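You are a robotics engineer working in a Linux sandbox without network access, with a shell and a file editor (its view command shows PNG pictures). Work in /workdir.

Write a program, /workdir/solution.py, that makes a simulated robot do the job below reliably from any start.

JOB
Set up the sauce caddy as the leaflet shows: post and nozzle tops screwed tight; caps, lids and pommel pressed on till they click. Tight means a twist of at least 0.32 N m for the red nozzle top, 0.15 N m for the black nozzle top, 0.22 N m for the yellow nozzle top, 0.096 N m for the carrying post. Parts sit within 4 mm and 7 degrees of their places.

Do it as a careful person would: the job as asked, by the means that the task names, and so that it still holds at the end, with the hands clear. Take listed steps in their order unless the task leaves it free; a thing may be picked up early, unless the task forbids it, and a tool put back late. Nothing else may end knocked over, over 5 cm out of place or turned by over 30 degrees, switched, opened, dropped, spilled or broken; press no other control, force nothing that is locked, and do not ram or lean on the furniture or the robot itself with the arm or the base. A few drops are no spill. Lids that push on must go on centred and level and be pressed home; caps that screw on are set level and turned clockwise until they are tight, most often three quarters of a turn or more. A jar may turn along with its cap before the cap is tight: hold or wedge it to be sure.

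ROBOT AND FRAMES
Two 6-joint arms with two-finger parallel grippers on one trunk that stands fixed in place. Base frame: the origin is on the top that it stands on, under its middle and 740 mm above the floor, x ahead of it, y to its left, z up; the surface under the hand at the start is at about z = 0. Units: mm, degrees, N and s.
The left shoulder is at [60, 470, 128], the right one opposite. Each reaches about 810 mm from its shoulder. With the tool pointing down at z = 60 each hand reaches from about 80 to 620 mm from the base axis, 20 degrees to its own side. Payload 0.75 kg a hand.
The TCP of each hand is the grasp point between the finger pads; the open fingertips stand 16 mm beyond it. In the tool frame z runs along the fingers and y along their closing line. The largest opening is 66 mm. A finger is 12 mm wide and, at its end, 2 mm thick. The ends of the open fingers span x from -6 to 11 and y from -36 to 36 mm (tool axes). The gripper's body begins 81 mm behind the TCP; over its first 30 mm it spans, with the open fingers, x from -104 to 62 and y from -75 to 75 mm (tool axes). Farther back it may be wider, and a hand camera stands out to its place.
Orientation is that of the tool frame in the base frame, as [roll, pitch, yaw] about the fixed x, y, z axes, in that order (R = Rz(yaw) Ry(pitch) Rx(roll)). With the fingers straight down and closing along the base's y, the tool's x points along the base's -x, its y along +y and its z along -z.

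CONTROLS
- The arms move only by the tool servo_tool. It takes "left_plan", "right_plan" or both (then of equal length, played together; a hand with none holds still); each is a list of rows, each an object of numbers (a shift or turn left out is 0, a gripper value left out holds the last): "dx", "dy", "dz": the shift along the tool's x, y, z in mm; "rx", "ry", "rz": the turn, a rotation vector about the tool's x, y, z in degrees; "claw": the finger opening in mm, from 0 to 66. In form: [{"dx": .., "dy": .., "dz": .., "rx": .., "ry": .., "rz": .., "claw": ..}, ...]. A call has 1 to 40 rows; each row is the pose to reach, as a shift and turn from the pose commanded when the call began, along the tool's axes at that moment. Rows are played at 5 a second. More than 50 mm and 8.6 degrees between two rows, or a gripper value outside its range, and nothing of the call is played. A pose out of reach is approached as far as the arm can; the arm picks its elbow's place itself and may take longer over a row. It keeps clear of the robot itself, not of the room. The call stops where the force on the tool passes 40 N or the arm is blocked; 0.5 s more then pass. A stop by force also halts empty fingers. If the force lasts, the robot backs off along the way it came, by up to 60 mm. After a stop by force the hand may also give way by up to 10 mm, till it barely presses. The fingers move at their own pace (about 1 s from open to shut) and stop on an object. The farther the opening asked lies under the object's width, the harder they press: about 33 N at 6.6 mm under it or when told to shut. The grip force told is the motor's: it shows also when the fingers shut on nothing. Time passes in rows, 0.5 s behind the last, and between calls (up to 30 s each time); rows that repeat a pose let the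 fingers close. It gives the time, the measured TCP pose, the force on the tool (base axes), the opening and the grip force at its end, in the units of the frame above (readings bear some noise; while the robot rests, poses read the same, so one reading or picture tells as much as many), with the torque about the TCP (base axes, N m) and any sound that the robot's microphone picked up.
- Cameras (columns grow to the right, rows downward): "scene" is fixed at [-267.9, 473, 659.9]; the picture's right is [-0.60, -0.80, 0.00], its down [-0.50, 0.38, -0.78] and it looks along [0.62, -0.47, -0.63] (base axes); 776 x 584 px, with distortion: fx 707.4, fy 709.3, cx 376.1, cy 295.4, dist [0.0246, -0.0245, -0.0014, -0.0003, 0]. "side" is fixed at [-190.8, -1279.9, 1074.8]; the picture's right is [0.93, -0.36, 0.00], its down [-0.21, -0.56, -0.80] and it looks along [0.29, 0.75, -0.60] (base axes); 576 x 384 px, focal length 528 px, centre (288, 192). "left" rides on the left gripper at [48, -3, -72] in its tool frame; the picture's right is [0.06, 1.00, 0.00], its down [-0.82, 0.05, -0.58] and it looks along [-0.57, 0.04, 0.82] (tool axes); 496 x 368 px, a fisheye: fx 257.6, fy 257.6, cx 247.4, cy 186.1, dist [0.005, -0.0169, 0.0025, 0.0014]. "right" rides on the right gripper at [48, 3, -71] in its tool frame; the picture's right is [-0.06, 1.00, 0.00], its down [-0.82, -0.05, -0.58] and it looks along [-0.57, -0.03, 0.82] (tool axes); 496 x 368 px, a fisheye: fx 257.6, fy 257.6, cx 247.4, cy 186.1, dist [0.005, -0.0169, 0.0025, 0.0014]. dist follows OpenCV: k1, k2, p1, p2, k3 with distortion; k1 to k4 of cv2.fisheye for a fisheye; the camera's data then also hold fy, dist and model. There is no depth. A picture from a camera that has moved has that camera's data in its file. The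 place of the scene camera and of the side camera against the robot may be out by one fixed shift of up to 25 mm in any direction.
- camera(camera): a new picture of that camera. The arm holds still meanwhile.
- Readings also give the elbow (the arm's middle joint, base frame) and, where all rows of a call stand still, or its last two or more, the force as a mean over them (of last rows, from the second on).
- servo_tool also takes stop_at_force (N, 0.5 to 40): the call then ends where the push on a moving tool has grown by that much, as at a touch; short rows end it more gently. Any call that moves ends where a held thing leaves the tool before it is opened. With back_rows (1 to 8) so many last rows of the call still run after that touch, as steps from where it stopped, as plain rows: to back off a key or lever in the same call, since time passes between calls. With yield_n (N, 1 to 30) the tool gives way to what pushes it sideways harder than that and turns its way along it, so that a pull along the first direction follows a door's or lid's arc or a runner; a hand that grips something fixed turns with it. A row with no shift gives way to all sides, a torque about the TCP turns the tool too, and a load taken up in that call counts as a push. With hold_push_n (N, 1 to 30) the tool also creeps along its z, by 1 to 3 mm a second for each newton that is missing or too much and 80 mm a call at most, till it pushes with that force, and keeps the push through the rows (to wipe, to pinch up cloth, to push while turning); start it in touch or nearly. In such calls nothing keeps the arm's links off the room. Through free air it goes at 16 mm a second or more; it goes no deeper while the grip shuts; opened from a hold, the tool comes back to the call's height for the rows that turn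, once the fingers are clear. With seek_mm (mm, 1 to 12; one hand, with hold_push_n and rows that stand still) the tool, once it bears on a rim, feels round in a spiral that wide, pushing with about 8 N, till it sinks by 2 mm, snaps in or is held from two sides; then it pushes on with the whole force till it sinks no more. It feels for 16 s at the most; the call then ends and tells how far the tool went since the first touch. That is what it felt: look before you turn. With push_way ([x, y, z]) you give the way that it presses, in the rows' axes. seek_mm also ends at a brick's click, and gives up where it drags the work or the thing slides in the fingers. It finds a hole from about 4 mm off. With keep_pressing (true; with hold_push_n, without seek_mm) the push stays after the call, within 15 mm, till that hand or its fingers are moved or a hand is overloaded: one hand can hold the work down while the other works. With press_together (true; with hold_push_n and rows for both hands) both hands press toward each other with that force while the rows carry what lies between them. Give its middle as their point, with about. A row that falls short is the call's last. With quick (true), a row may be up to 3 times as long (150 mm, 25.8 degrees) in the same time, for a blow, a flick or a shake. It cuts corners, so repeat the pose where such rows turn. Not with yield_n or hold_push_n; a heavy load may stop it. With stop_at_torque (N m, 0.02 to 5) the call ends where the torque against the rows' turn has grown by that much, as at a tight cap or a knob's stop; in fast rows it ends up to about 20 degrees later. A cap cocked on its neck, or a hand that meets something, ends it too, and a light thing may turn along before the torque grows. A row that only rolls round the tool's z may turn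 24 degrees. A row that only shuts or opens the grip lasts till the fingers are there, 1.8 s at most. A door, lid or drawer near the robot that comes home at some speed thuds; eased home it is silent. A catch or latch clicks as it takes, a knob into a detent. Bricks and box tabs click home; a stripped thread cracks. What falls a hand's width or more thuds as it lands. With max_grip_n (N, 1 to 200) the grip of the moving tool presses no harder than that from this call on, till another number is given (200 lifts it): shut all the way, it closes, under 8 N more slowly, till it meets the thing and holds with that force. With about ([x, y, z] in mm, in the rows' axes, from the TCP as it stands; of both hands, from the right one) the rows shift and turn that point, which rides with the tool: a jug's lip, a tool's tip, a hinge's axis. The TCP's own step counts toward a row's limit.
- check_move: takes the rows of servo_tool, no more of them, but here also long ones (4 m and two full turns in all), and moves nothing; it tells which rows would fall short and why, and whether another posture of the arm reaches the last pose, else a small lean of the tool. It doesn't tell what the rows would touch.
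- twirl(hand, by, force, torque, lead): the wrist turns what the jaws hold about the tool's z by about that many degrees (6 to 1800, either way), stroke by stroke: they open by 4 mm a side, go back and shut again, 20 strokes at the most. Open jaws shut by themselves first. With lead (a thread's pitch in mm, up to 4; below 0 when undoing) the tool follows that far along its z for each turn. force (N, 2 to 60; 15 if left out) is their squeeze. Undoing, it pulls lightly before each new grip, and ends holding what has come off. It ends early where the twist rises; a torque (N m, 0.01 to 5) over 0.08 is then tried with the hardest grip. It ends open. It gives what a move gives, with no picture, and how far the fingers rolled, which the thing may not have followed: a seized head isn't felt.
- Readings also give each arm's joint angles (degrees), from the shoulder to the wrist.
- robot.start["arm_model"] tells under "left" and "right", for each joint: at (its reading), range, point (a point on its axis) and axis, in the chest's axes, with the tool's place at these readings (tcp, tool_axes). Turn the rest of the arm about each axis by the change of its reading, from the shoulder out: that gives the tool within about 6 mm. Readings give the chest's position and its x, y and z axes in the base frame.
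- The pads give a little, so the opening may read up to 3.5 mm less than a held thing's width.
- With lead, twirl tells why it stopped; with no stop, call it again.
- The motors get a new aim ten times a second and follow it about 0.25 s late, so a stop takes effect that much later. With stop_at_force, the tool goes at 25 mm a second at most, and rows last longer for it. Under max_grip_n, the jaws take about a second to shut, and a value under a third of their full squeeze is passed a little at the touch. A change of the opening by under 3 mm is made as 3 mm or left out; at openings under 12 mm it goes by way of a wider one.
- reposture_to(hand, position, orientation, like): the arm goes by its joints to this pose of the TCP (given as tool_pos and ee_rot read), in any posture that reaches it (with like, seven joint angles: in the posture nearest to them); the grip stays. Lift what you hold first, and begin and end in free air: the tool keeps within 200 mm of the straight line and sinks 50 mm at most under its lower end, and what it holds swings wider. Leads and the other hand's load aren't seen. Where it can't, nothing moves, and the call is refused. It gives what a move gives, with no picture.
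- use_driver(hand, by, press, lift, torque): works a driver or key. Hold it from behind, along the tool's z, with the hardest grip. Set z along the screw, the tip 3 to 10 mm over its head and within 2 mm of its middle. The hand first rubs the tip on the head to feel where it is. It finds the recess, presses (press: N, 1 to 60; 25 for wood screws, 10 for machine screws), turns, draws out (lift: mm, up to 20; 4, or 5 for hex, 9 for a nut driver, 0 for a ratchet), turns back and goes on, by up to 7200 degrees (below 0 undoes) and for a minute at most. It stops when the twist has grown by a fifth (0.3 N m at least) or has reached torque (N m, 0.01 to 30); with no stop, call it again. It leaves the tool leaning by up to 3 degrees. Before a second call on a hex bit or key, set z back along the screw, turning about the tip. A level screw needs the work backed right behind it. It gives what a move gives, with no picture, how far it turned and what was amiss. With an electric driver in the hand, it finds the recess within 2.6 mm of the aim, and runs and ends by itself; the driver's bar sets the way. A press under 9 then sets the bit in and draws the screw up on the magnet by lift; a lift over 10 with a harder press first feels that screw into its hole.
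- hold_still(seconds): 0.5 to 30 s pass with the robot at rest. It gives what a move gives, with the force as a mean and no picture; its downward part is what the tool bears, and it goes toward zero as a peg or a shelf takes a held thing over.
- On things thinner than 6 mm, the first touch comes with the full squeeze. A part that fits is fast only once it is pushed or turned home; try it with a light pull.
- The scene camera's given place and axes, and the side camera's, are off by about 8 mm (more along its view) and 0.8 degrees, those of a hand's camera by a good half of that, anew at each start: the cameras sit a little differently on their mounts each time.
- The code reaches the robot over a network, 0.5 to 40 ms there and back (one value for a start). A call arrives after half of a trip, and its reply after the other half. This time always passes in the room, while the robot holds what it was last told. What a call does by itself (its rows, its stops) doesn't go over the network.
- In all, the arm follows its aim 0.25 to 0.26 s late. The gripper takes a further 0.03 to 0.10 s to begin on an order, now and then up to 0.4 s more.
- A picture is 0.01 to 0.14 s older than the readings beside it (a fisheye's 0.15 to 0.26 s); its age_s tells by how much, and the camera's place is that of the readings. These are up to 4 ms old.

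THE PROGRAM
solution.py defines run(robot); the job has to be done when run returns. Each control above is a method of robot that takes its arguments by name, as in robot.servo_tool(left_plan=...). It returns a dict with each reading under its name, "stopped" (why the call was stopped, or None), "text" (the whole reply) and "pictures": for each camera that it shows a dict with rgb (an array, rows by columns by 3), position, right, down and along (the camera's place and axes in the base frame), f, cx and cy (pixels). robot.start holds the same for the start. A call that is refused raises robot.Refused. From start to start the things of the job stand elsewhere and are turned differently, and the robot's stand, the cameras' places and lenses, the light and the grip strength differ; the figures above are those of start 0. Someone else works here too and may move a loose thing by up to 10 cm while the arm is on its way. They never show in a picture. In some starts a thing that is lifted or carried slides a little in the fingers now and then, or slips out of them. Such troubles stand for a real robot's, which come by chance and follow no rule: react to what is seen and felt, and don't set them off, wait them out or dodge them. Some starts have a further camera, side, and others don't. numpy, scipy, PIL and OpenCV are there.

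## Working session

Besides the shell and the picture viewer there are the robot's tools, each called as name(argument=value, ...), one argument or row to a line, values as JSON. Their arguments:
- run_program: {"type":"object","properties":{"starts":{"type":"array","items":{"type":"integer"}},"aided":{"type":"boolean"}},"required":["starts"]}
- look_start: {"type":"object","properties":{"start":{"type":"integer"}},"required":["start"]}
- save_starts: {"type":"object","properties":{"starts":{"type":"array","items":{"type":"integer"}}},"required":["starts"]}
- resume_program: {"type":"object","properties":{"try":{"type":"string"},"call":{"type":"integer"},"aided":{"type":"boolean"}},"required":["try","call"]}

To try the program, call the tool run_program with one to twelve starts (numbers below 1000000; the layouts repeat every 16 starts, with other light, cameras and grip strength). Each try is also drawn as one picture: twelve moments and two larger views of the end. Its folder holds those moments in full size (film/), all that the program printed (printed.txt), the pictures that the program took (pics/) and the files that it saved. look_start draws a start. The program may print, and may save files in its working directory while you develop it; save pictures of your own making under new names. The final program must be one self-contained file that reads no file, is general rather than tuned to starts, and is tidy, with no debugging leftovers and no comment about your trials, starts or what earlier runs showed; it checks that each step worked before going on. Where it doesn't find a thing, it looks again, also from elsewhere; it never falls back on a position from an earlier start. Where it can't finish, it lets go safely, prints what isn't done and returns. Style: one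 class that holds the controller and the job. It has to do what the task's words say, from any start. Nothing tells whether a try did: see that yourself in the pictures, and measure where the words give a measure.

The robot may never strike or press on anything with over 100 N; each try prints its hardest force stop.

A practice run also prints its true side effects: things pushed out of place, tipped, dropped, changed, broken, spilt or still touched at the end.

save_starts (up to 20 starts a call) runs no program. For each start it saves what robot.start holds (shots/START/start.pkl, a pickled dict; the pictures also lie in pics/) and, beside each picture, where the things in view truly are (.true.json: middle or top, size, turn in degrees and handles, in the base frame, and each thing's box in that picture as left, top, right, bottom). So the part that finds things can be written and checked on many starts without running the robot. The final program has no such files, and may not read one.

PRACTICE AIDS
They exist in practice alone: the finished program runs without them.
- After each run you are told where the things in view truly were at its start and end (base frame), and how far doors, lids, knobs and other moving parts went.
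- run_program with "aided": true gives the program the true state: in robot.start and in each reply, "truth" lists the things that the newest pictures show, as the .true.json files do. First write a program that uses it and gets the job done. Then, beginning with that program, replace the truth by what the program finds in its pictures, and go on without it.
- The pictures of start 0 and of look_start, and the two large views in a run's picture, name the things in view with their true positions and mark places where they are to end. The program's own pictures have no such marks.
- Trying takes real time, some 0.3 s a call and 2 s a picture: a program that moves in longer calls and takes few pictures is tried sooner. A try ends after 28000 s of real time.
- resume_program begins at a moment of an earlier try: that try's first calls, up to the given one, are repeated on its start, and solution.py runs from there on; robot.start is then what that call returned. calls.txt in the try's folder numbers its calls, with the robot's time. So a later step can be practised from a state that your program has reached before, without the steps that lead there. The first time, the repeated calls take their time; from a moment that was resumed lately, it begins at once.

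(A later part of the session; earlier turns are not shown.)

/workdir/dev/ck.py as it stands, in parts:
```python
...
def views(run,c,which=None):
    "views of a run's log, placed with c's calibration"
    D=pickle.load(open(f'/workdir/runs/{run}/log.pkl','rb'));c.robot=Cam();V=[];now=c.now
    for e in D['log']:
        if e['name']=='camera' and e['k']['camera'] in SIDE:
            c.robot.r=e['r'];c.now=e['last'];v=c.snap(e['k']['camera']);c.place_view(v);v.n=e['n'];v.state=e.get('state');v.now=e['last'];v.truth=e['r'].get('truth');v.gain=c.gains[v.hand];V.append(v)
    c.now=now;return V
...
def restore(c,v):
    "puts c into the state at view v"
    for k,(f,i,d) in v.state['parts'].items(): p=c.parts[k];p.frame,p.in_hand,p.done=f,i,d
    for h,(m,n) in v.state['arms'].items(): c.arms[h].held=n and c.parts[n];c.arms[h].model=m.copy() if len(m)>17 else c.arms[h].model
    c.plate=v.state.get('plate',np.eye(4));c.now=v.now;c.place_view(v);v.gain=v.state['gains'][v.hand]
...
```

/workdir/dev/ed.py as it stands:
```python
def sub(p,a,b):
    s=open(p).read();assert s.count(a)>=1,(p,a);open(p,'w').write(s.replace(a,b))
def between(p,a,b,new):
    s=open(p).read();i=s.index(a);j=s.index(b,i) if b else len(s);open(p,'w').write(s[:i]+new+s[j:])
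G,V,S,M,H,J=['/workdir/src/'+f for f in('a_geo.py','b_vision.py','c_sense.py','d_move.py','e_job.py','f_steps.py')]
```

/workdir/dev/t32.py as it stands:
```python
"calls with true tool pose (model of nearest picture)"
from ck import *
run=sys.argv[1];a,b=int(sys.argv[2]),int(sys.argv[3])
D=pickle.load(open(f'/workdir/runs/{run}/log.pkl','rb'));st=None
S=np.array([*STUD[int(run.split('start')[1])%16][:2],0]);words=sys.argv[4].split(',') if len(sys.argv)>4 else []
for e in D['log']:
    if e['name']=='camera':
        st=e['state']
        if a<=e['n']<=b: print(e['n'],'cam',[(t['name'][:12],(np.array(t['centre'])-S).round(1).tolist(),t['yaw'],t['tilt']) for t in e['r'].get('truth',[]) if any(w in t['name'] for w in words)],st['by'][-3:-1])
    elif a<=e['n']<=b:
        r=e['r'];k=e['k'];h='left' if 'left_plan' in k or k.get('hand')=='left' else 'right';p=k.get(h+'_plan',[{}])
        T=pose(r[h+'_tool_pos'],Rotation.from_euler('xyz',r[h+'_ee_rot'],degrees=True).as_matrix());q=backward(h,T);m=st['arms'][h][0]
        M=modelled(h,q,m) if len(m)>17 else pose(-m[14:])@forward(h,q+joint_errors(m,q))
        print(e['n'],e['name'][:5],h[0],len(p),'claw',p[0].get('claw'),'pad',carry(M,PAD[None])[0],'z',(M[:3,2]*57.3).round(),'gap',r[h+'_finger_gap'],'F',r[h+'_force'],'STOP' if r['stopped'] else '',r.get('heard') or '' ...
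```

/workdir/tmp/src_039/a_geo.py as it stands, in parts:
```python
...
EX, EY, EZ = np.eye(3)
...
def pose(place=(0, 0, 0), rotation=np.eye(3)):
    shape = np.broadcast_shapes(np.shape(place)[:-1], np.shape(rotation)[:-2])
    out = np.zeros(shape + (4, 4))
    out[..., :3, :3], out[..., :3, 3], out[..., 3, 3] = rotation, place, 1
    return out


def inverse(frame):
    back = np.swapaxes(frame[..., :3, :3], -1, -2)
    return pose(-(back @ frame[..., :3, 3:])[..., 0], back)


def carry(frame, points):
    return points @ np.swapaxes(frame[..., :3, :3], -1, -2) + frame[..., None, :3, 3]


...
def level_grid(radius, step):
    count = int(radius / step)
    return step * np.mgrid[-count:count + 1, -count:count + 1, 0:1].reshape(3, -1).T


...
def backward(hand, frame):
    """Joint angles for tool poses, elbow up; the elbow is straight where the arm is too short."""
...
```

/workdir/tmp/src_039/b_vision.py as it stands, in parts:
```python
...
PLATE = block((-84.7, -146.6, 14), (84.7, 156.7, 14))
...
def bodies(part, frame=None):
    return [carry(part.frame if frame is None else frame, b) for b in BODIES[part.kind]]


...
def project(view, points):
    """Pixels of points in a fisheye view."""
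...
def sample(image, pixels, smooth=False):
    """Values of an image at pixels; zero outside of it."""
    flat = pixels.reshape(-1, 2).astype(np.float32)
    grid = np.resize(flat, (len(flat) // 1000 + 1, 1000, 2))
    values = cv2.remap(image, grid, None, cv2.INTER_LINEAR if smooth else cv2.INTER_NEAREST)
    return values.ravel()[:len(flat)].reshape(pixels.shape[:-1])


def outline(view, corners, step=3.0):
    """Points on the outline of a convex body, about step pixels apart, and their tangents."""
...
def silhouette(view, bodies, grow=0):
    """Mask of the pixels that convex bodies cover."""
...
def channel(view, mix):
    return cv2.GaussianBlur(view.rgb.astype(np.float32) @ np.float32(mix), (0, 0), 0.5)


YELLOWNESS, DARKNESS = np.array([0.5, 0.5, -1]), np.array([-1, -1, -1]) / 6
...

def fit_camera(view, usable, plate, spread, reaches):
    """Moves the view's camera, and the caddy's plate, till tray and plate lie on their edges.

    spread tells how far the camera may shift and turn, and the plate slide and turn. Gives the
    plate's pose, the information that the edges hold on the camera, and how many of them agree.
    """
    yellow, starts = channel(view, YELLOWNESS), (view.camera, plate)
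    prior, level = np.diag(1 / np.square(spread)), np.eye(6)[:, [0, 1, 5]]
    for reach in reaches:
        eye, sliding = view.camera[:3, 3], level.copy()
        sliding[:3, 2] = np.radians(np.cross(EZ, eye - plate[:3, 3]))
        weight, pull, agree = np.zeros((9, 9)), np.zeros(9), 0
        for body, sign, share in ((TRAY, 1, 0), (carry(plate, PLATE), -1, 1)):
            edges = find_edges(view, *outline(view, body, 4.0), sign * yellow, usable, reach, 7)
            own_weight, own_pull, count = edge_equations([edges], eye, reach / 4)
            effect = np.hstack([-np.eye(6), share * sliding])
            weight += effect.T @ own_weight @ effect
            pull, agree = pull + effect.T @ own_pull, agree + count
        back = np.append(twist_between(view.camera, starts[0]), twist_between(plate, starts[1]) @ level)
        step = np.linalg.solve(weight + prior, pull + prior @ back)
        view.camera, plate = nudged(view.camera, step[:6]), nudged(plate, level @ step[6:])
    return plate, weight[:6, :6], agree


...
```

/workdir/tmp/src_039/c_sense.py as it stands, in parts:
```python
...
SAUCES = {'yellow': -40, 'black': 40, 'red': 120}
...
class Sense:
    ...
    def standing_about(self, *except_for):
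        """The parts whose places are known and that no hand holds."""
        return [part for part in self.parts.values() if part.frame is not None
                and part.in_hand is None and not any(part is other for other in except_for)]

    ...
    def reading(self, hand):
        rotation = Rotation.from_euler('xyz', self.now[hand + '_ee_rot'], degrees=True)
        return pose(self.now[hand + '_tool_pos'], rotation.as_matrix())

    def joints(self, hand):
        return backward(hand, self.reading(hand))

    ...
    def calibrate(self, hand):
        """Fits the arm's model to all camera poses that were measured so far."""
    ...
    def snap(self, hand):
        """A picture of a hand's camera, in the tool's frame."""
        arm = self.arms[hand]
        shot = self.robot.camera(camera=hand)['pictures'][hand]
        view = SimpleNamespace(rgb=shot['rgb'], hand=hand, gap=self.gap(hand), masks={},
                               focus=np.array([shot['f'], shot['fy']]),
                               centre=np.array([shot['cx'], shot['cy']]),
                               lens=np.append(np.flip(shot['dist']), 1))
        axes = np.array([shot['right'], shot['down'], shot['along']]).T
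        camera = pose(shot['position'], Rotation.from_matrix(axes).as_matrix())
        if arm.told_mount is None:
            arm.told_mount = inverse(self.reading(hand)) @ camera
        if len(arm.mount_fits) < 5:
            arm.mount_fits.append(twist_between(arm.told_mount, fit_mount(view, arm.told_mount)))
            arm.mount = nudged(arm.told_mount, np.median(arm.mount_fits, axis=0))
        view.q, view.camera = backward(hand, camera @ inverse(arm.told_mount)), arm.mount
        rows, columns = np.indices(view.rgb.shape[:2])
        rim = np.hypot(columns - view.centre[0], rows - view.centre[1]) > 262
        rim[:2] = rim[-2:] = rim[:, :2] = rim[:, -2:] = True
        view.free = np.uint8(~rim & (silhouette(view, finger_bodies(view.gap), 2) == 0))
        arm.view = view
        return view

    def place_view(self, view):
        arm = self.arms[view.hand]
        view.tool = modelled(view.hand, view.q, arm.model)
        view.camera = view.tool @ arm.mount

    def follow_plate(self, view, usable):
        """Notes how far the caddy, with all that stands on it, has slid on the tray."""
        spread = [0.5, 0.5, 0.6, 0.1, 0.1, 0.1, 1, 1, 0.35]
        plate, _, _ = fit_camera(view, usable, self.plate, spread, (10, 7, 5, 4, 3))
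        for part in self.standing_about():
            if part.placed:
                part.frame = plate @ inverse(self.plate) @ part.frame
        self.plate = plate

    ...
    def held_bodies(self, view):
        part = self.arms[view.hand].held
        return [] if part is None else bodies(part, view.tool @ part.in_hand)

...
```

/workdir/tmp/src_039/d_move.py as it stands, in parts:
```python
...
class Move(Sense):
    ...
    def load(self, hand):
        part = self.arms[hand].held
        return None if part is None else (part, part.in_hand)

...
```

```bash
cd /workdir/dev; grep -n "mount second spoon" -A9 ../runs/039_start26/out.txt | head -12 | cut -c1-170; a=$(grep "MARK first_spoon" ../runs/039_start26/out.txt | awk '{print $4}'); b=$(grep "MARK second_spoon" ../runs/039_start26/out.txt | awk '{print $4}'); python t32.py 039_start26 $a $b spoon | cut -c1-260
```

```text
339:>mount second spoon [649] t=967.2
340-  >take second spoon {cost=10.94 hand=right grip=<[ 0.9 -5.7 62.8] z[ -5.3  33.3 -46.4]> gap=30.00 goal=<[   0.4 -117.5   15. ] z[ 0.   0.  57.3]>} [649] t=967.2
341-    refit second spoon -> True 0.54 <[150.  65.   9.] z[ 0.3  0.1 57.3]> [651]
342-    refit second spoon -> True 0.48 <[149.1  64.1   9. ] z[ 0.6  0.2 57.3]> [653]
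343-  take second spoon -> True  [658]
344-  check_hold right -> None <[32.3  0.  54.6] z[-33.7  -0.  -46.3]> [660]
345-   entered [0. 0. 0.] [-0.3  0.5 39. ] [-0.1 -0.8 21. ]
346-   down [ 0.1 -0.4  0.5]
347-  refit second spoon -> True 0.40 <[   0.7 -117.4   15.1] z[-0.   0.  57.3]> [672]
348-MARK second_spoon call 672 t=994.0
349:mount second spoon -> None  [672]
350->mount third spoon [672] t=994.0
649 cam [('relish spoon', [150.0, 115.0, 60.0], -90.0, 0), ('relish spoon', [150.0, 65.0, 60.0], -90.0, 0), ('relish spoon', [-54.0, -117.0, 66.0], -90.0, 0)] ['stand_in', 'look']
650 servo r 13 claw 30.0 pad [153.7  45.9  98.8] z [ -5.  34. -46.] gap 30.4 F [-10.4, -9.9, -0.5]  
651 cam [('relish spoon', [150.0, 115.0, 60.0], -90.0, 0), ('relish spoon', [150.0, 65.0, 60.0], -90.0, 0), ('relish spoon', [-54.0, -117.0, 66.0], -90.0, 0)] ['take', 'look']
652 servo r 4 claw None pad [149.9  66.3  66.4] z [ -5.  33. -46.] gap 30.4 F [-8.3, -7.5, 2.2]  
653 cam [('relish spoon', [150.0, 115.0, 60.0], -90.0, 0), ('relish spoon', [150.0, 65.0, 60.0], -90.0, 0), ('relish spoon', [-54.0, -117.0, 66.0], -90.0, 0)] ['take', 'look']
654 servo r 1 claw None pad [148.5  64.   61.6] z [ -6.  33. -47.] gap 30.4 F [0.0, 1.6, 2.4]  
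655 servo r 1 claw None pad [150.9  64.7  65.2] z [ -6.  33. -46.] gap 30.4 F [-1.0, -0.4, -4.8]  
656 servo r 1 claw None pad [150.   64.1  63.2] z [ -6.  33. -46.] gap 30.4 F [12.3, 12.1, -0.5]  
657 servo r 2 claw 0.0 pad [150.   64.1  63.4] z [ -6.  33. -46.] gap 6.3 F [11.5, 9.4, 0.8]  
658 servo r 4 claw None pad [149.4  63.   89.1] z [ -6.  33. -46.] gap 6.3 F [2.6, 1.9, -5.6]  
659 servo r 13 claw None pad [   1.8 -117.6  121. ] z [ -5.  34. -46.] gap 6.3 F [-6.1, -4.9, -1.9]  
660 cam [('relish spoon', [150.0, 115.0, 60.0], -90.0, 0), ('relish spoon', [2.0, -116.0, 117.0], -78.0, 1), ('relish spoon', [-54.0, -117.0, 66.0], -90.0, 0)] ['size_up', 'look']
661 servo r 1 claw None pad [   1.3 -119.1  109.5] z [ -5.  33. -46.] gap 6.3 F [1.1, -0.7, 4.4]  
662 servo r 1 claw None pad [   0.7 -117.4  108.3] z [ -5.  33. -46.] gap 6.3 F [-6.2, -5.6, -0.1]  
663 servo r 2 claw None pad [   0.8 -117.8  104.3] z [ -5.  33. -46.] gap 6.3 F [1.3, 0.2, 3.9]  
664 servo r 3 claw None pad [   0.3 -118.2   98.8] z [ -5.  33. -46.] gap 6.3 F [0.9, -1.1, 4.8]  
665 servo r 3 claw None pad [   0.1 -118.6   94.5] z [ -5.  33. -46.] gap 6.3 F [1.5, 0.6, 4.5]  
666 servo r 3 claw None pad [   0.7 -118.4   90.3] z [ -5.  33. -46.] gap 6.3 F [1.6, -0.8, 4.6]  
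667 servo r 3 claw None pad [   0.4 -118.6   80.3] z [ -5.  33. -46.] gap 6.3 F [0.8, 0.4, 4.9]  
668 servo r 3 claw None pad [   0.7 -118.8   73.9] z [ -5.  33. -46.] gap 6.3 F [2.1, 0.4, 4.6]  
669 servo r 3 claw None pad [   0.8 -118.8   69.8] z [ -5.  33. -46.] gap 6.3 F [2.6, -0.3, 6.8]  
670 servo r 4 claw 30.0 pad [   0.5 -119.    69.3] z [ -5.  33. -46.] gap 30.4 F [0.6, 0.6, 1.7]  
671 servo r 5 claw None pad [   3.4 -141.   100.8] z [ -5.  33. -46.] gap 30.4 F [2.3, 1.3, -5.9]  
672 cam [('relish spoon', [150.0, 115.0, 60.0], -90.0, 0), ('relish spoon', [1.0, -117.0, 66.0], -79.0, 0), ('relish spoon', [-54.0, -117.0, 66.0], -90.0, 0)] ['stand_in', 'look']
```

```bash
cd /workdir/dev; python - <<'E'
import pickle,glob,re,numpy as np
for d in sorted(glob.glob('/workdir/runs/03[89]_start*')):
    D=pickle.load(open(d+'/log.pkl','rb'));last={};txt=open(d+'/out.txt').read()
    for e in D['log']:
        if e['name']=='camera':
            for t in e['r'].get('truth',[]):
                if 'spoon' in t['name'] and abs(t['centre'][2]-66)<1.5: last[round(t['centre'][0]/27)]=(t['yaw'])
    g=[np.array(m.split(),float) for m in re.findall(r'>take \w+ spoon .*? z\[([^\]]*)\]',txt)]
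    print(d[-11:],[f'{np.degrees(np.arctan2(z[1],z[0]))-90:.0f}/{np.degrees(np.arccos(-z[2]/57.3)):.0f}->{y+90:.0f}' for z,y in zip(g,last.values())])
E
```

```text
038_start16 ['3/24->0', '3/42->1', '6/36->1']
038_start22 ['3/24->0', '3/42->2', '6/54->4']
038_start25 ['3/24->1', '3/42->-1', '6/54->5']
038_start28 ['3/30->-1', '6/48->1', '3/60->0']
039_start17 ['3/24->0', '3/42->0', '6/36->4']
039_start18 ['6/24->1', '6/36->1', '6/36->1']
039_start19 ['3/24->-1', '3/42->-1', '6/42->1']
039_start20 ['6/24->2', '6/36->1', '6/36->1']
039_start21 ['3/24->0', '6/36->1', '6/36->1']
039_start24 ['3/24->2', '6/36->1', '6/36->1']
039_start26 ['3/24->0', '9/36->11', '6/42->1']
039_start27 ['6/30->2', '6/48->2', '3/60->-2']
039_start29 ['3/24->0', '3/42->0', '6/36->2']
039_start30 ['3/24->1', '6/36->1', '6/54->2']
039_start31 ['3/24->1', '6/36->2', '6/42->2']
039_start32 ['9/24->2', '6/36->1', '9/36->1']
```

```bash
cd /workdir/dev; python - <<'E'
from ed import *
sub(S,"view.q, view.camera = backward(hand, camera @ inverse(arm.told_mount)), arm.mount","view.q, view.camera = self.joints(hand), arm.mount")
sub(S,"""        axes = np.array([shot['right'], shot['down'], shot['along']]).T
        camera = pose(shot['position'], Rotation.from_matrix(axes).as_matrix())
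        if arm.told_mount is None:
            arm.told_mount = inverse(self.reading(hand)) @ camera
""","""        if arm.told_mount is None:
            axes = Rotation.from_matrix(np.array([shot['right'], shot['down'], shot['along']]).T)
            arm.told_mount = inverse(self.reading(hand)) @ pose(shot['position'], axes.as_matrix())
""")
sub(S,"""        plate, _, _ = fit_camera(view, usable, self.plate, spread, (10, 7, 5, 4, 3))
""","""        plate, _, _ = fit_camera(view, usable, search_plate(view, usable, self.plate), spread, (7, 5, 4, 3))
""")
sub(V,"def fit_camera(",'''def search_plate(view, usable, plate):
    """The plate's pose after the level shift that lays its outline best on the picture."""
    points, tangents = outline(view, carry(plate, PLATE), 4.0)
    outward = np.cross(tangents, EZ)
    outward *= np.sign(np.sum(outward * (points - plate[:3, 3]), axis=1))[:, None]
    yellow, shifts = channel(view, YELLOWNESS), level_grid(24, 1.5)
    inside, outside = (project(view, points + (shifts @ outward.T + k)[..., None] * outward) for k in (-2, 2))
    rise = np.clip((sample(yellow, outside, True) - sample(yellow, inside, True)) / 14, -1, 1)
    votes = (rise ** 3 * sample(usable, inside) * sample(usable, outside)).sum(1)
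    costs = np.sum(4 * (abs(shifts) > 0) + 0.4 * abs(shifts), axis=1)
    return pose(shifts[(votes - costs).argmax()]) @ plate


def fit_camera(''')
E
cat > t66.py <<'E'
"plate tracker: from truth + offsets"
from ck import *
import collections
rng=np.random.default_rng(0);np.set_printoptions(precision=1)
for run in sys.argv[1:]:
    c=load(run,'end');S=np.array([*STUD[int(run.split('start')[1])%16][:2],0]);V=views(run,c);c.plate=np.eye(4)
    # recalibrate with readings
    for h,a in c.arms.items():
        old=a.sights;a.sights=[]
        for v in V:
            if v.hand==h:
                m=[s for s in old if abs(s[0]-v.q).max()<.8]
                if m: a.sights.append((v.q,*min(m,key=lambda s:abs(s[0]-v.q).max())[1:]))
        for k in range(3): c.calibrate(h)
    models={h:a.model for h,a in c.arms.items()};plate=np.eye(4);out=[];rec=collections.Counter();t0=time.time()
    for v in V:
        if not v.state['parts']['post'][2] and not v.state['parts']['yellow bottle'][2]: continue
        restore(c,v);c.arms[v.hand].model=models[v.hand];c.place_view(v);cam=v.camera
        things=[b for p in c.standing_about() for b in bodies(p)]+c.held_bodies(v);us=v.free&(1-silhouette(v,things,3))
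        new=search_plate(v,us,plate);jump=(new-plate)[:2,3]
        off=np.r_[rng.uniform(-15,15,2),0];back=(search_plate(v,us,pose(off)@new)-new)[:2,3]
        for k in (0,1): rec['ok' if abs(back[k])<2.3 else 'stay' if abs(back[k]-off[k])<.1 else 'wrong']+=1
        plate,_,_=fit_camera(v,us,new,[0.5,0.5,0.6,0.1,0.1,0.1,1,1,0.35],(7,5,4,3))
        T=[np.array(t['centre'])-S-carry(plate,np.array([[50,SAUCES[t['name'].split()[0]],72.]]))[0] for t in v.truth if 'squeeze' in t['name'] and v.state['parts'][t['name'].split()[0]+' bottle'][2]]
        if len(T)>=2: out.append(np.mean(T,0)[:2])
        if abs(jump).max()>0: print('  jump',v.n,jump,'->',plate[:2,3],np.mean(T,0)[:2] if T else '')
    out=np.array(out);print(run,'err pct',np.percentile(np.linalg.norm(out,axis=1),[50,90,100]),dict(rec),'%.0f s'%(time.time()-t0))
E
export OMP_NUM_THREADS=1 OPENBLAS_NUM_THREADS=1; (python t66.py 039_start19 039_start20 039_start30 039_start17 > ../tmp/o1 2>&1 &  python t66.py 039_start32 039_start27 039_start24 > ../tmp/o2 2>&1; wait); cat ../tmp/o1 ../tmp/o2
```

```text
  jump 215 [-1.5  0. ] -> [-1.6  0.7] 
  jump 288 [1.5 0. ] -> [-0.1 -1. ] [-0.1 -0.1]
  jump 294 [-1.5 -1.5] -> [-1.5 -2.1] [1.2 1.1]
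  jump 302 [1.5 0. ] -> [-0.  -1.3] [-0.3  0.3]
  jump 358 [-3. -3.] -> [-3.  -4.1] [-0.5 -1. ]
  jump 421 [ 0. -3.] -> [-2.9 -6.7] [ 0.2 -1. ]
  jump 543 [-1.5  0. ] -> [-4.2 -8.1] [1.4 0.9]
  jump 546 [1.5 0. ] -> [-2.9 -8.1] [0.2 0.8]
  jump 566 [-1.5  0. ] -> [-4.2 -6.6] [ 1.4 -0.5]
  jump 571 [1.5 0. ] -> [-2.8 -7.4] [-0.   0.2]
  jump 588 [3. 0.] -> [-0.1 -6.8] [-3.2 -0.4]
  jump 593 [-3.  0.] -> [-3.3 -7.2] [ 0.1 -0.2]
  jump 607 [-1.5  0. ] -> [-4.  -7.2] [ 0.9 -0.3]
  jump 609 [-4.5  0. ] -> [-8.3 -7.2] [ 5.1 -0.2]
  jump 614 [4.5 0. ] -> [-3.1 -7.1] [-0.1 -0.4]
  jump 653 [-3.  -1.5] -> [-6.6 -9.3] [3.5 1.8]
  jump 658 [3. 0.] -> [-3.2 -8.6] [0.2 1. ]
  jump 673 [ 0. -3.] -> [ -2.6 -10.4] [-0.6  2.9]
  jump 788 [ 0.  -1.5] -> [-3.2 -7.7] [0.2 0.1]
  jump 800 [0.  1.5] -> [-3.2 -6.6] [ 0.2 -1. ]
  jump 811 [1.5 0. ] -> [-2.9 -6.4] [-0.1 -1.1]
  jump 832 [ 0.  -1.5] -> [-3.1 -8.4] [0.5 1.1]
  jump 850 [0.  1.5] -> [-3.4 -7.6] [0.8 0.1]
039_start19 err pct [0.8 1.6 5.1] {'stay': 81, 'ok': 109} 8 s
  jump 214 [1.5 0. ] -> [-0.1 -0.2] 
  jump 259 [ 0.  -1.5] -> [-0.5 -0.1] [ 1.  -0.3]
  jump 278 [ 0.  -1.5] -> [-0.  -1.1] [0.3 0.1]
  jump 394 [3. 0.] -> [ 1.9 -1. ] [-0.5 -6.1]
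  jump 403 [ 0. -6.] -> [ 2.  -7.2] [-0.6  0.1]
  jump 520 [ 0.  -1.5] -> [ 2.2 -6.9] [-0.7 -0.2]
  jump 573 [-7.5  0. ] -> [-5.7 -6.8] [ 7.6 -0.1]
  jump 578 [7.5 0. ] -> [ 2.  -6.5] [-0.2 -0.3]
  jump 616 [ 0.  -1.5] -> [ 2.  -7.7] [0.  0.6]
  jump 626 [ 0.  -1.5] -> [ 1.9 -7.6] [0.1 0.6]
  jump 634 [ 0.  -1.5] -> [ 2.  -8.1] [0.1 0.9]
  jump 640 [-1.5  0. ] -> [ 1.3 -7.7] [0.8 0.5]
  jump 670 [ 0.  -1.5] -> [ 1.8 -7.4] [0.4 0.2]
  jump 672 [0.  1.5] -> [ 2.3 -6.3] [-0.1 -0.9]
  jump 709 [ 0.  -1.5] -> [ 2.  -7.4] [0.1 0.3]
  jump 933 [1.5 0. ] -> [ 3.9 -6.5] [-1.8 -0.6]
  jump 938 [-1.5  0. ] -> [ 2.1 -6.9] [-0.  -0.2]
  jump 991 [0.  1.5] -> [ 1.8 -6.6] [ 0.2 -0.4]
  jump 1001 [ 0.  -1.5] -> [ 1.8 -8.1] [0.3 1. ]
  jump 1074 [0.  1.5] -> [ 2.4 -6.8] [-0.2 -0.4]
039_start20 err pct [0.5 1.2 7.6] {'stay': 106, 'ok': 233, 'wrong': 9} 12 s
  jump 611 [-4.5  0. ] -> [-5.1  1.1] [4.7 0.3]
  jump 616 [4.5 0. ] -> [-0.6  1.4] [0.2 0. ]
  jump 636 [1.5 0. ] -> [-0.3  1.2] [0.  0.1]
  jump 657 [ 0.  -1.5] -> [-0.5  0.1] [0.2 1.1]
  jump 685 [ 0. -9.] -> [-0.7 -6.5] [-0.1  8.3]
  jump 690 [0. 9.] -> [-0.7  1.7] [ 0.2 -0.3]
  jump 745 [ 0. -3.] -> [-0.6 -1.1] [0.4 2.2]
  jump 747 [ 0.  -4.5] -> [-1.  -4.9] [0.7 6.1]
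  jump 749 [ 0. -3.] -> [-1.2 -7.4] [0.9 8.6]
  jump 754 [0. 9.] -> [-0.6  1.8] [ 0.1 -0.5]
  jump 818 [ 1.5 -4.5] -> [-0.  -4.1] [-0.5  5.6]
  jump 826 [1.5 0. ] -> [-0.1 -4. ] [-0.5  5.6]
  jump 840 [-1.5  4.5] -> [-1.4  1. ] [1.  0.4]
  jump 842 [ 3. -3.] -> [ 1.3 -0.8] [-1.8  2.2]
  jump 847 [-1.5  0. ] -> [-0.4 -0.8] [-0.1  2.2]
  jump 858 [0.  1.5] -> [-0.3  0.6] [-0.2  0.8]
  jump 863 [0.  1.5] -> [-0.4  1.8] [-0.1 -0.4]
  jump 868 [ 0.  -1.5] -> [-0.2  0.2] [-0.2  1.1]
  jump 870 [0.  1.5] -> [-0.3  1.6] [-0.1 -0.3]
  jump 902 [-3.  0.] -> [-1.5  0.9] [1.1 0.3]
  jump 907 [1.5 0. ] -> [-0.   1.6] [-0.3 -0.3]
  jump 930 [-3.  0.] -> [-0.9  1. ] [0.6 0.2]
  jump 951 [ 0. -3.] -> [-0.1 -0.5] [-0.4  1.9]
  jump 957 [-1.5  0. ] -> [-1.9  0.7] [1.5 0.6]
  jump 963 [1.5 0. ] -> [-0.1  1.5] [-0.3 -0.2]
  jump 969 [0. 3.] -> [-0.5  3. ] [ 0.  -1.6]
  jump 984 [-1.5  0. ] -> [-0.6  1.2] [0.2 0.1]
039_start30 err pct [0.5 1.8 8.6] {'stay': 80, 'ok': 205, 'wrong': 7} 10 s
  jump 259 [ 0.  -1.5] -> [-1.1 -2.5] [0.7 0.9]
  jump 391 [ 0.  -1.5] -> [-1.1 -4.4] [ 0.1 -0.6]
  jump 447 [1.5 0. ] -> [-1.3 -4.4] [-0.1 -0.2]
  jump 450 [-1.5  0. ] -> [-2.1 -4.3] [ 0.6 -0.2]
  jump 471 [-12.   0.] -> [-12.4  -4.4] [10.5 -0.3]
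  jump 479 [12.  0.] -> [-1.2 -4.8] [-0.6 -0.1]
  jump 554 [1.5 0. ] -> [-0.4 -4.3] [-1.8 -0.5]
  jump 577 [0.  1.5] -> [-1.1 -3.1] [-1.  -1.8]
  jump 618 [  0.  -10.5] -> [ -0.7 -14.9] [-1.4 10.1]
  jump 669 [ 0.  10.5] -> [-1.4 -3.9] [-0.6 -1.1]
  jump 687 [-1.5  0. ] -> [-2.3 -2.9] [ 0.1 -1.9]
  jump 693 [3. 0.] -> [-0.8 -2.9] [-1.3 -1.9]
  jump 704 [1.5 0. ] -> [-1.3 -3.7] [-0.6 -1.4]
  jump 711 [-1.5  0. ] -> [-2.1 -3.1] [ 0.1 -1.9]
  jump 745 [1.5 0. ] -> [ 0.5 -4.2] [-2.5 -0.8]
039_start17 err pct [ 1.1  9.6 10.5] {'stay': 52, 'ok': 108, 'wrong': 2} 6 s
  jump 243 [0.  1.5] -> [-0.3  1. ] [-0.5 -1.6]
  jump 256 [-1.5  0. ] -> [-0.9  0.5] [ 0.2 -1.1]
  jump 312 [0. 9.] -> [-0.3  6.9] [-0.5 -8.7]
  jump 345 [  4.5 -19.5] -> [  4.1 -13. ] [ 0.3 -1.4]
  jump 372 [1.5 0. ] -> [  4.7 -13.2] [-0.1 -1.5]
  jump 381 [1.5 0. ] -> [  5.  -12.6] [-0.3 -2.2]
  jump 395 [-1.5  0. ] -> [  3.4 -13.7] [ 1.2 -1. ]
  jump 441 [ 0.  -1.5] -> [  4.8 -14.2] [-0.2 -0.4]
  jump 496 [0.  4.5] -> [ 4.5 -9.7] [ 0.1 -5. ]
  jump 502 [ 0.  -1.5] -> [  4.7 -12.9] [-0.1 -1.7]
  jump 506 [0.  4.5] -> [ 4.4 -9.5] [ 0.3 -5.2]
  jump 511 [ 0.  -1.5] -> [  4.6 -12.7] [-0.1 -1.9]
  jump 673 [0.  7.5] -> [ 4.3 -5.6] [ 0.1 -8.9]
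  jump 679 [ 0. -6.] -> [  4.2 -12.5] [ 0.3 -2.1]
  jump 681 [0.  7.5] -> [ 4.2 -5.4] [ 0.4 -9.3]
  jump 688 [ 0.  -7.5] -> [  4.1 -13.7] [ 0.4 -0.9]
  jump 803 [-1.5  0. ] -> [  3.6 -13.1] [ 1.5 -1.7]
  jump 805 [-1.5  0. ] -> [  3.  -13.2] [ 2.1 -1.7]
  jump 810 [1.5 0. ] -> [  4.6 -13. ] [ 0.3 -1.6]
  jump 846 [-1.5 -1.5] -> [  3.7 -15.1] [1.3 0.3]
  jump 864 [-1.5  0. ] -> [  4.  -13.7] [ 0.9 -1. ]
  jump 866 [-1.5  0. ] -> [  3.7 -13.7] [ 1.3 -1. ]
  jump 886 [1.5 0. ] -> [  4.8 -13.7] [-0.1 -0.7]
  jump 1067 [ 0.  -4.5] -> [  4.2 -17.4] [0.6 3.6]
  jump 1138 [ 0.  -7.5] -> [  4.2 -20.3] [0.7 6.3]
  jump 1167 [-1.5  0. ] -> [  3.1 -20.3] [1.8 6.4]
  jump 1172 [0.  7.5] -> [  4.3 -13.1] [ 0.7 -1. ]
  jump 1194 [1.5 0. ] -> [  4.7 -13.4] [ 0.2 -0.4]
  jump 1207 [ 0.  -4.5] -> [  4.3 -18.3] [0.7 4.3]
  jump 1209 [0. 3.] -> [  4.1 -14.6] [0.8 0.6]
  jump 1232 [ 0.  -4.5] -> [  4.5 -18.9] [0.5 4.8]
  jump 1234 [1.5 4.5] -> [  4.9 -13.8] [-0.  -0.2]
  jump 1250 [ 0.  -1.5] -> [  5.1 -14.3] [-0.2  0.3]
  jump 1268 [1.5 0. ] -> [  5.1 -13. ] [-0.1 -1. ]
  jump 1281 [-1.5  0. ] -> [  3.9 -13.8] [ 1.1 -0.2]
  jump 1330 [-1.5  0. ] -> [  4.6 -13.9] [ 0.2 -0. ]
  jump 1344 [-1.5  0. ] -> [  4.7 -13.1] [ 0.2 -0.8]
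  jump 1448 [1.5 0. ] -> [  5.1 -13. ] [-0.8 -0.7]
039_start32 err pct [1.3 2.5 9.4] {'stay': 138, 'ok': 389, 'wrong': 15} 21 s
  jump 172 [-3.  0.] -> [-2.2  0.3] 
  jump 179 [3. 0.] -> [-0.3  0.6] 
  jump 244 [0. 3.] -> [-0.3  3.6] [ 0.3 -4.1]
  jump 250 [ 0.  -1.5] -> [-1.   1.4] [ 1.  -1.9]
  jump 385 [1.5 1.5] -> [0.6 3.5] [-0.5 -4.2]
  jump 496 [0.  1.5] -> [-0.9  2.9] [ 0.9 -3.5]
  jump 500 [ 0.  -1.5] -> [-0.7  1.2] [ 0.5 -1.6]
  jump 635 [0. 3.] -> [-0.2  3.3] [ 0.8 -3.5]
  jump 640 [ 0.  -1.5] -> [-0.6  1.2] [ 1.2 -1.5]
  jump 719 [1.5 0. ] -> [-0.7 -0.1] [0.8 0.7]
  jump 763 [ 1.5 -1.5] -> [ 0.3 -1.3] [-0.2  2. ]
  jump 768 [-3.  0.] -> [-1.3 -1.3] [1.5 1.8]
  jump 788 [3. 0.] -> [ 0.4 -0.2] [-0.4  0.6]
  jump 795 [-1.5  0. ] -> [-1.3  0.7] [ 1.4 -0.5]
  jump 829 [ 0.  -1.5] -> [-1.5 -0.2] [2. 0.]
  jump 833 [0. 3.] -> [-1.6  2.5] [ 2.  -2.6]
  jump 916 [1.5 0. ] -> [0.5 0. ] [-0.2 -0.1]
  jump 932 [-1.5  0. ] -> [-1.6  0.8] [ 2.  -0.9]
  jump 937 [1.5 0. ] -> [0.1 0.5] [ 0.3 -0.5]
039_start27 err pct [1.7 2.5 4.2] {'ok': 155, 'stay': 54, 'wrong': 3} 8 s
  jump 233 [-3.  0.] -> [-1.7 -0.1] 
  jump 290 [0. 6.] -> [-1.4  3.8] [ 0.7 -6.4]
  jump 295 [ 0.  -7.5] -> [-2.1 -3.7] [1.2 1.3]
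  jump 299 [1.5 0. ] -> [-2.  -2.9] [1.1 0.5]
  jump 304 [-6.  -4.5] -> [-7.9 -6.8] [7.1 4.3]
  jump 309 [7.5 4.5] -> [-1.4 -1.9] [ 0.5 -0.6]
  jump 626 [0.  1.5] -> [-2.  -2.6] [ 0.1 -1.1]
  jump 629 [ 0.  -1.5] -> [-1.9 -3.8] [-0.   0.1]
  jump 633 [-3.  0.] -> [-3.2 -4.3] [1.4 0.5]
  jump 657 [1.5 0. ] -> [-1.5 -3.2] [-0.3 -0.6]
  jump 661 [1.5 0. ] -> [-2.2 -3.1] [ 0.4 -0.7]
  jump 701 [ 0.  -1.5] -> [-1.8 -4.5] [-0.3  1.3]
  jump 808 [1.5 0. ] -> [-2.2 -2.7] [ 0.4 -0.7]
  jump 825 [ 0. -3.] -> [-1.4 -5.1] [-0.4  1.6]
  jump 849 [0. 3.] -> [-2.3 -3.1] [ 0.4 -0.4]
  jump 854 [-1.5  0. ] -> [-4.4 -3.8] [2.6 0.3]
  jump 860 [3. 0.] -> [-2.5 -3.9] [0.7 0.4]
  jump 893 [ 0.  -1.5] -> [-1.9 -4.3] [0.  0.9]
  jump 903 [ 0.  -1.5] -> [-3.  -4.9] [1.1 1.5]
  jump 942 [0.  1.5] -> [-2.1 -2.1] [ 0.4 -1.5]
  jump 944 [-1.5  0. ] -> [-2. -3.] [ 0.1 -0.4]
039_start24 err pct [0.5 1.2 8.3] {'stay': 103, 'ok': 222, 'wrong': 3} 11 s
```

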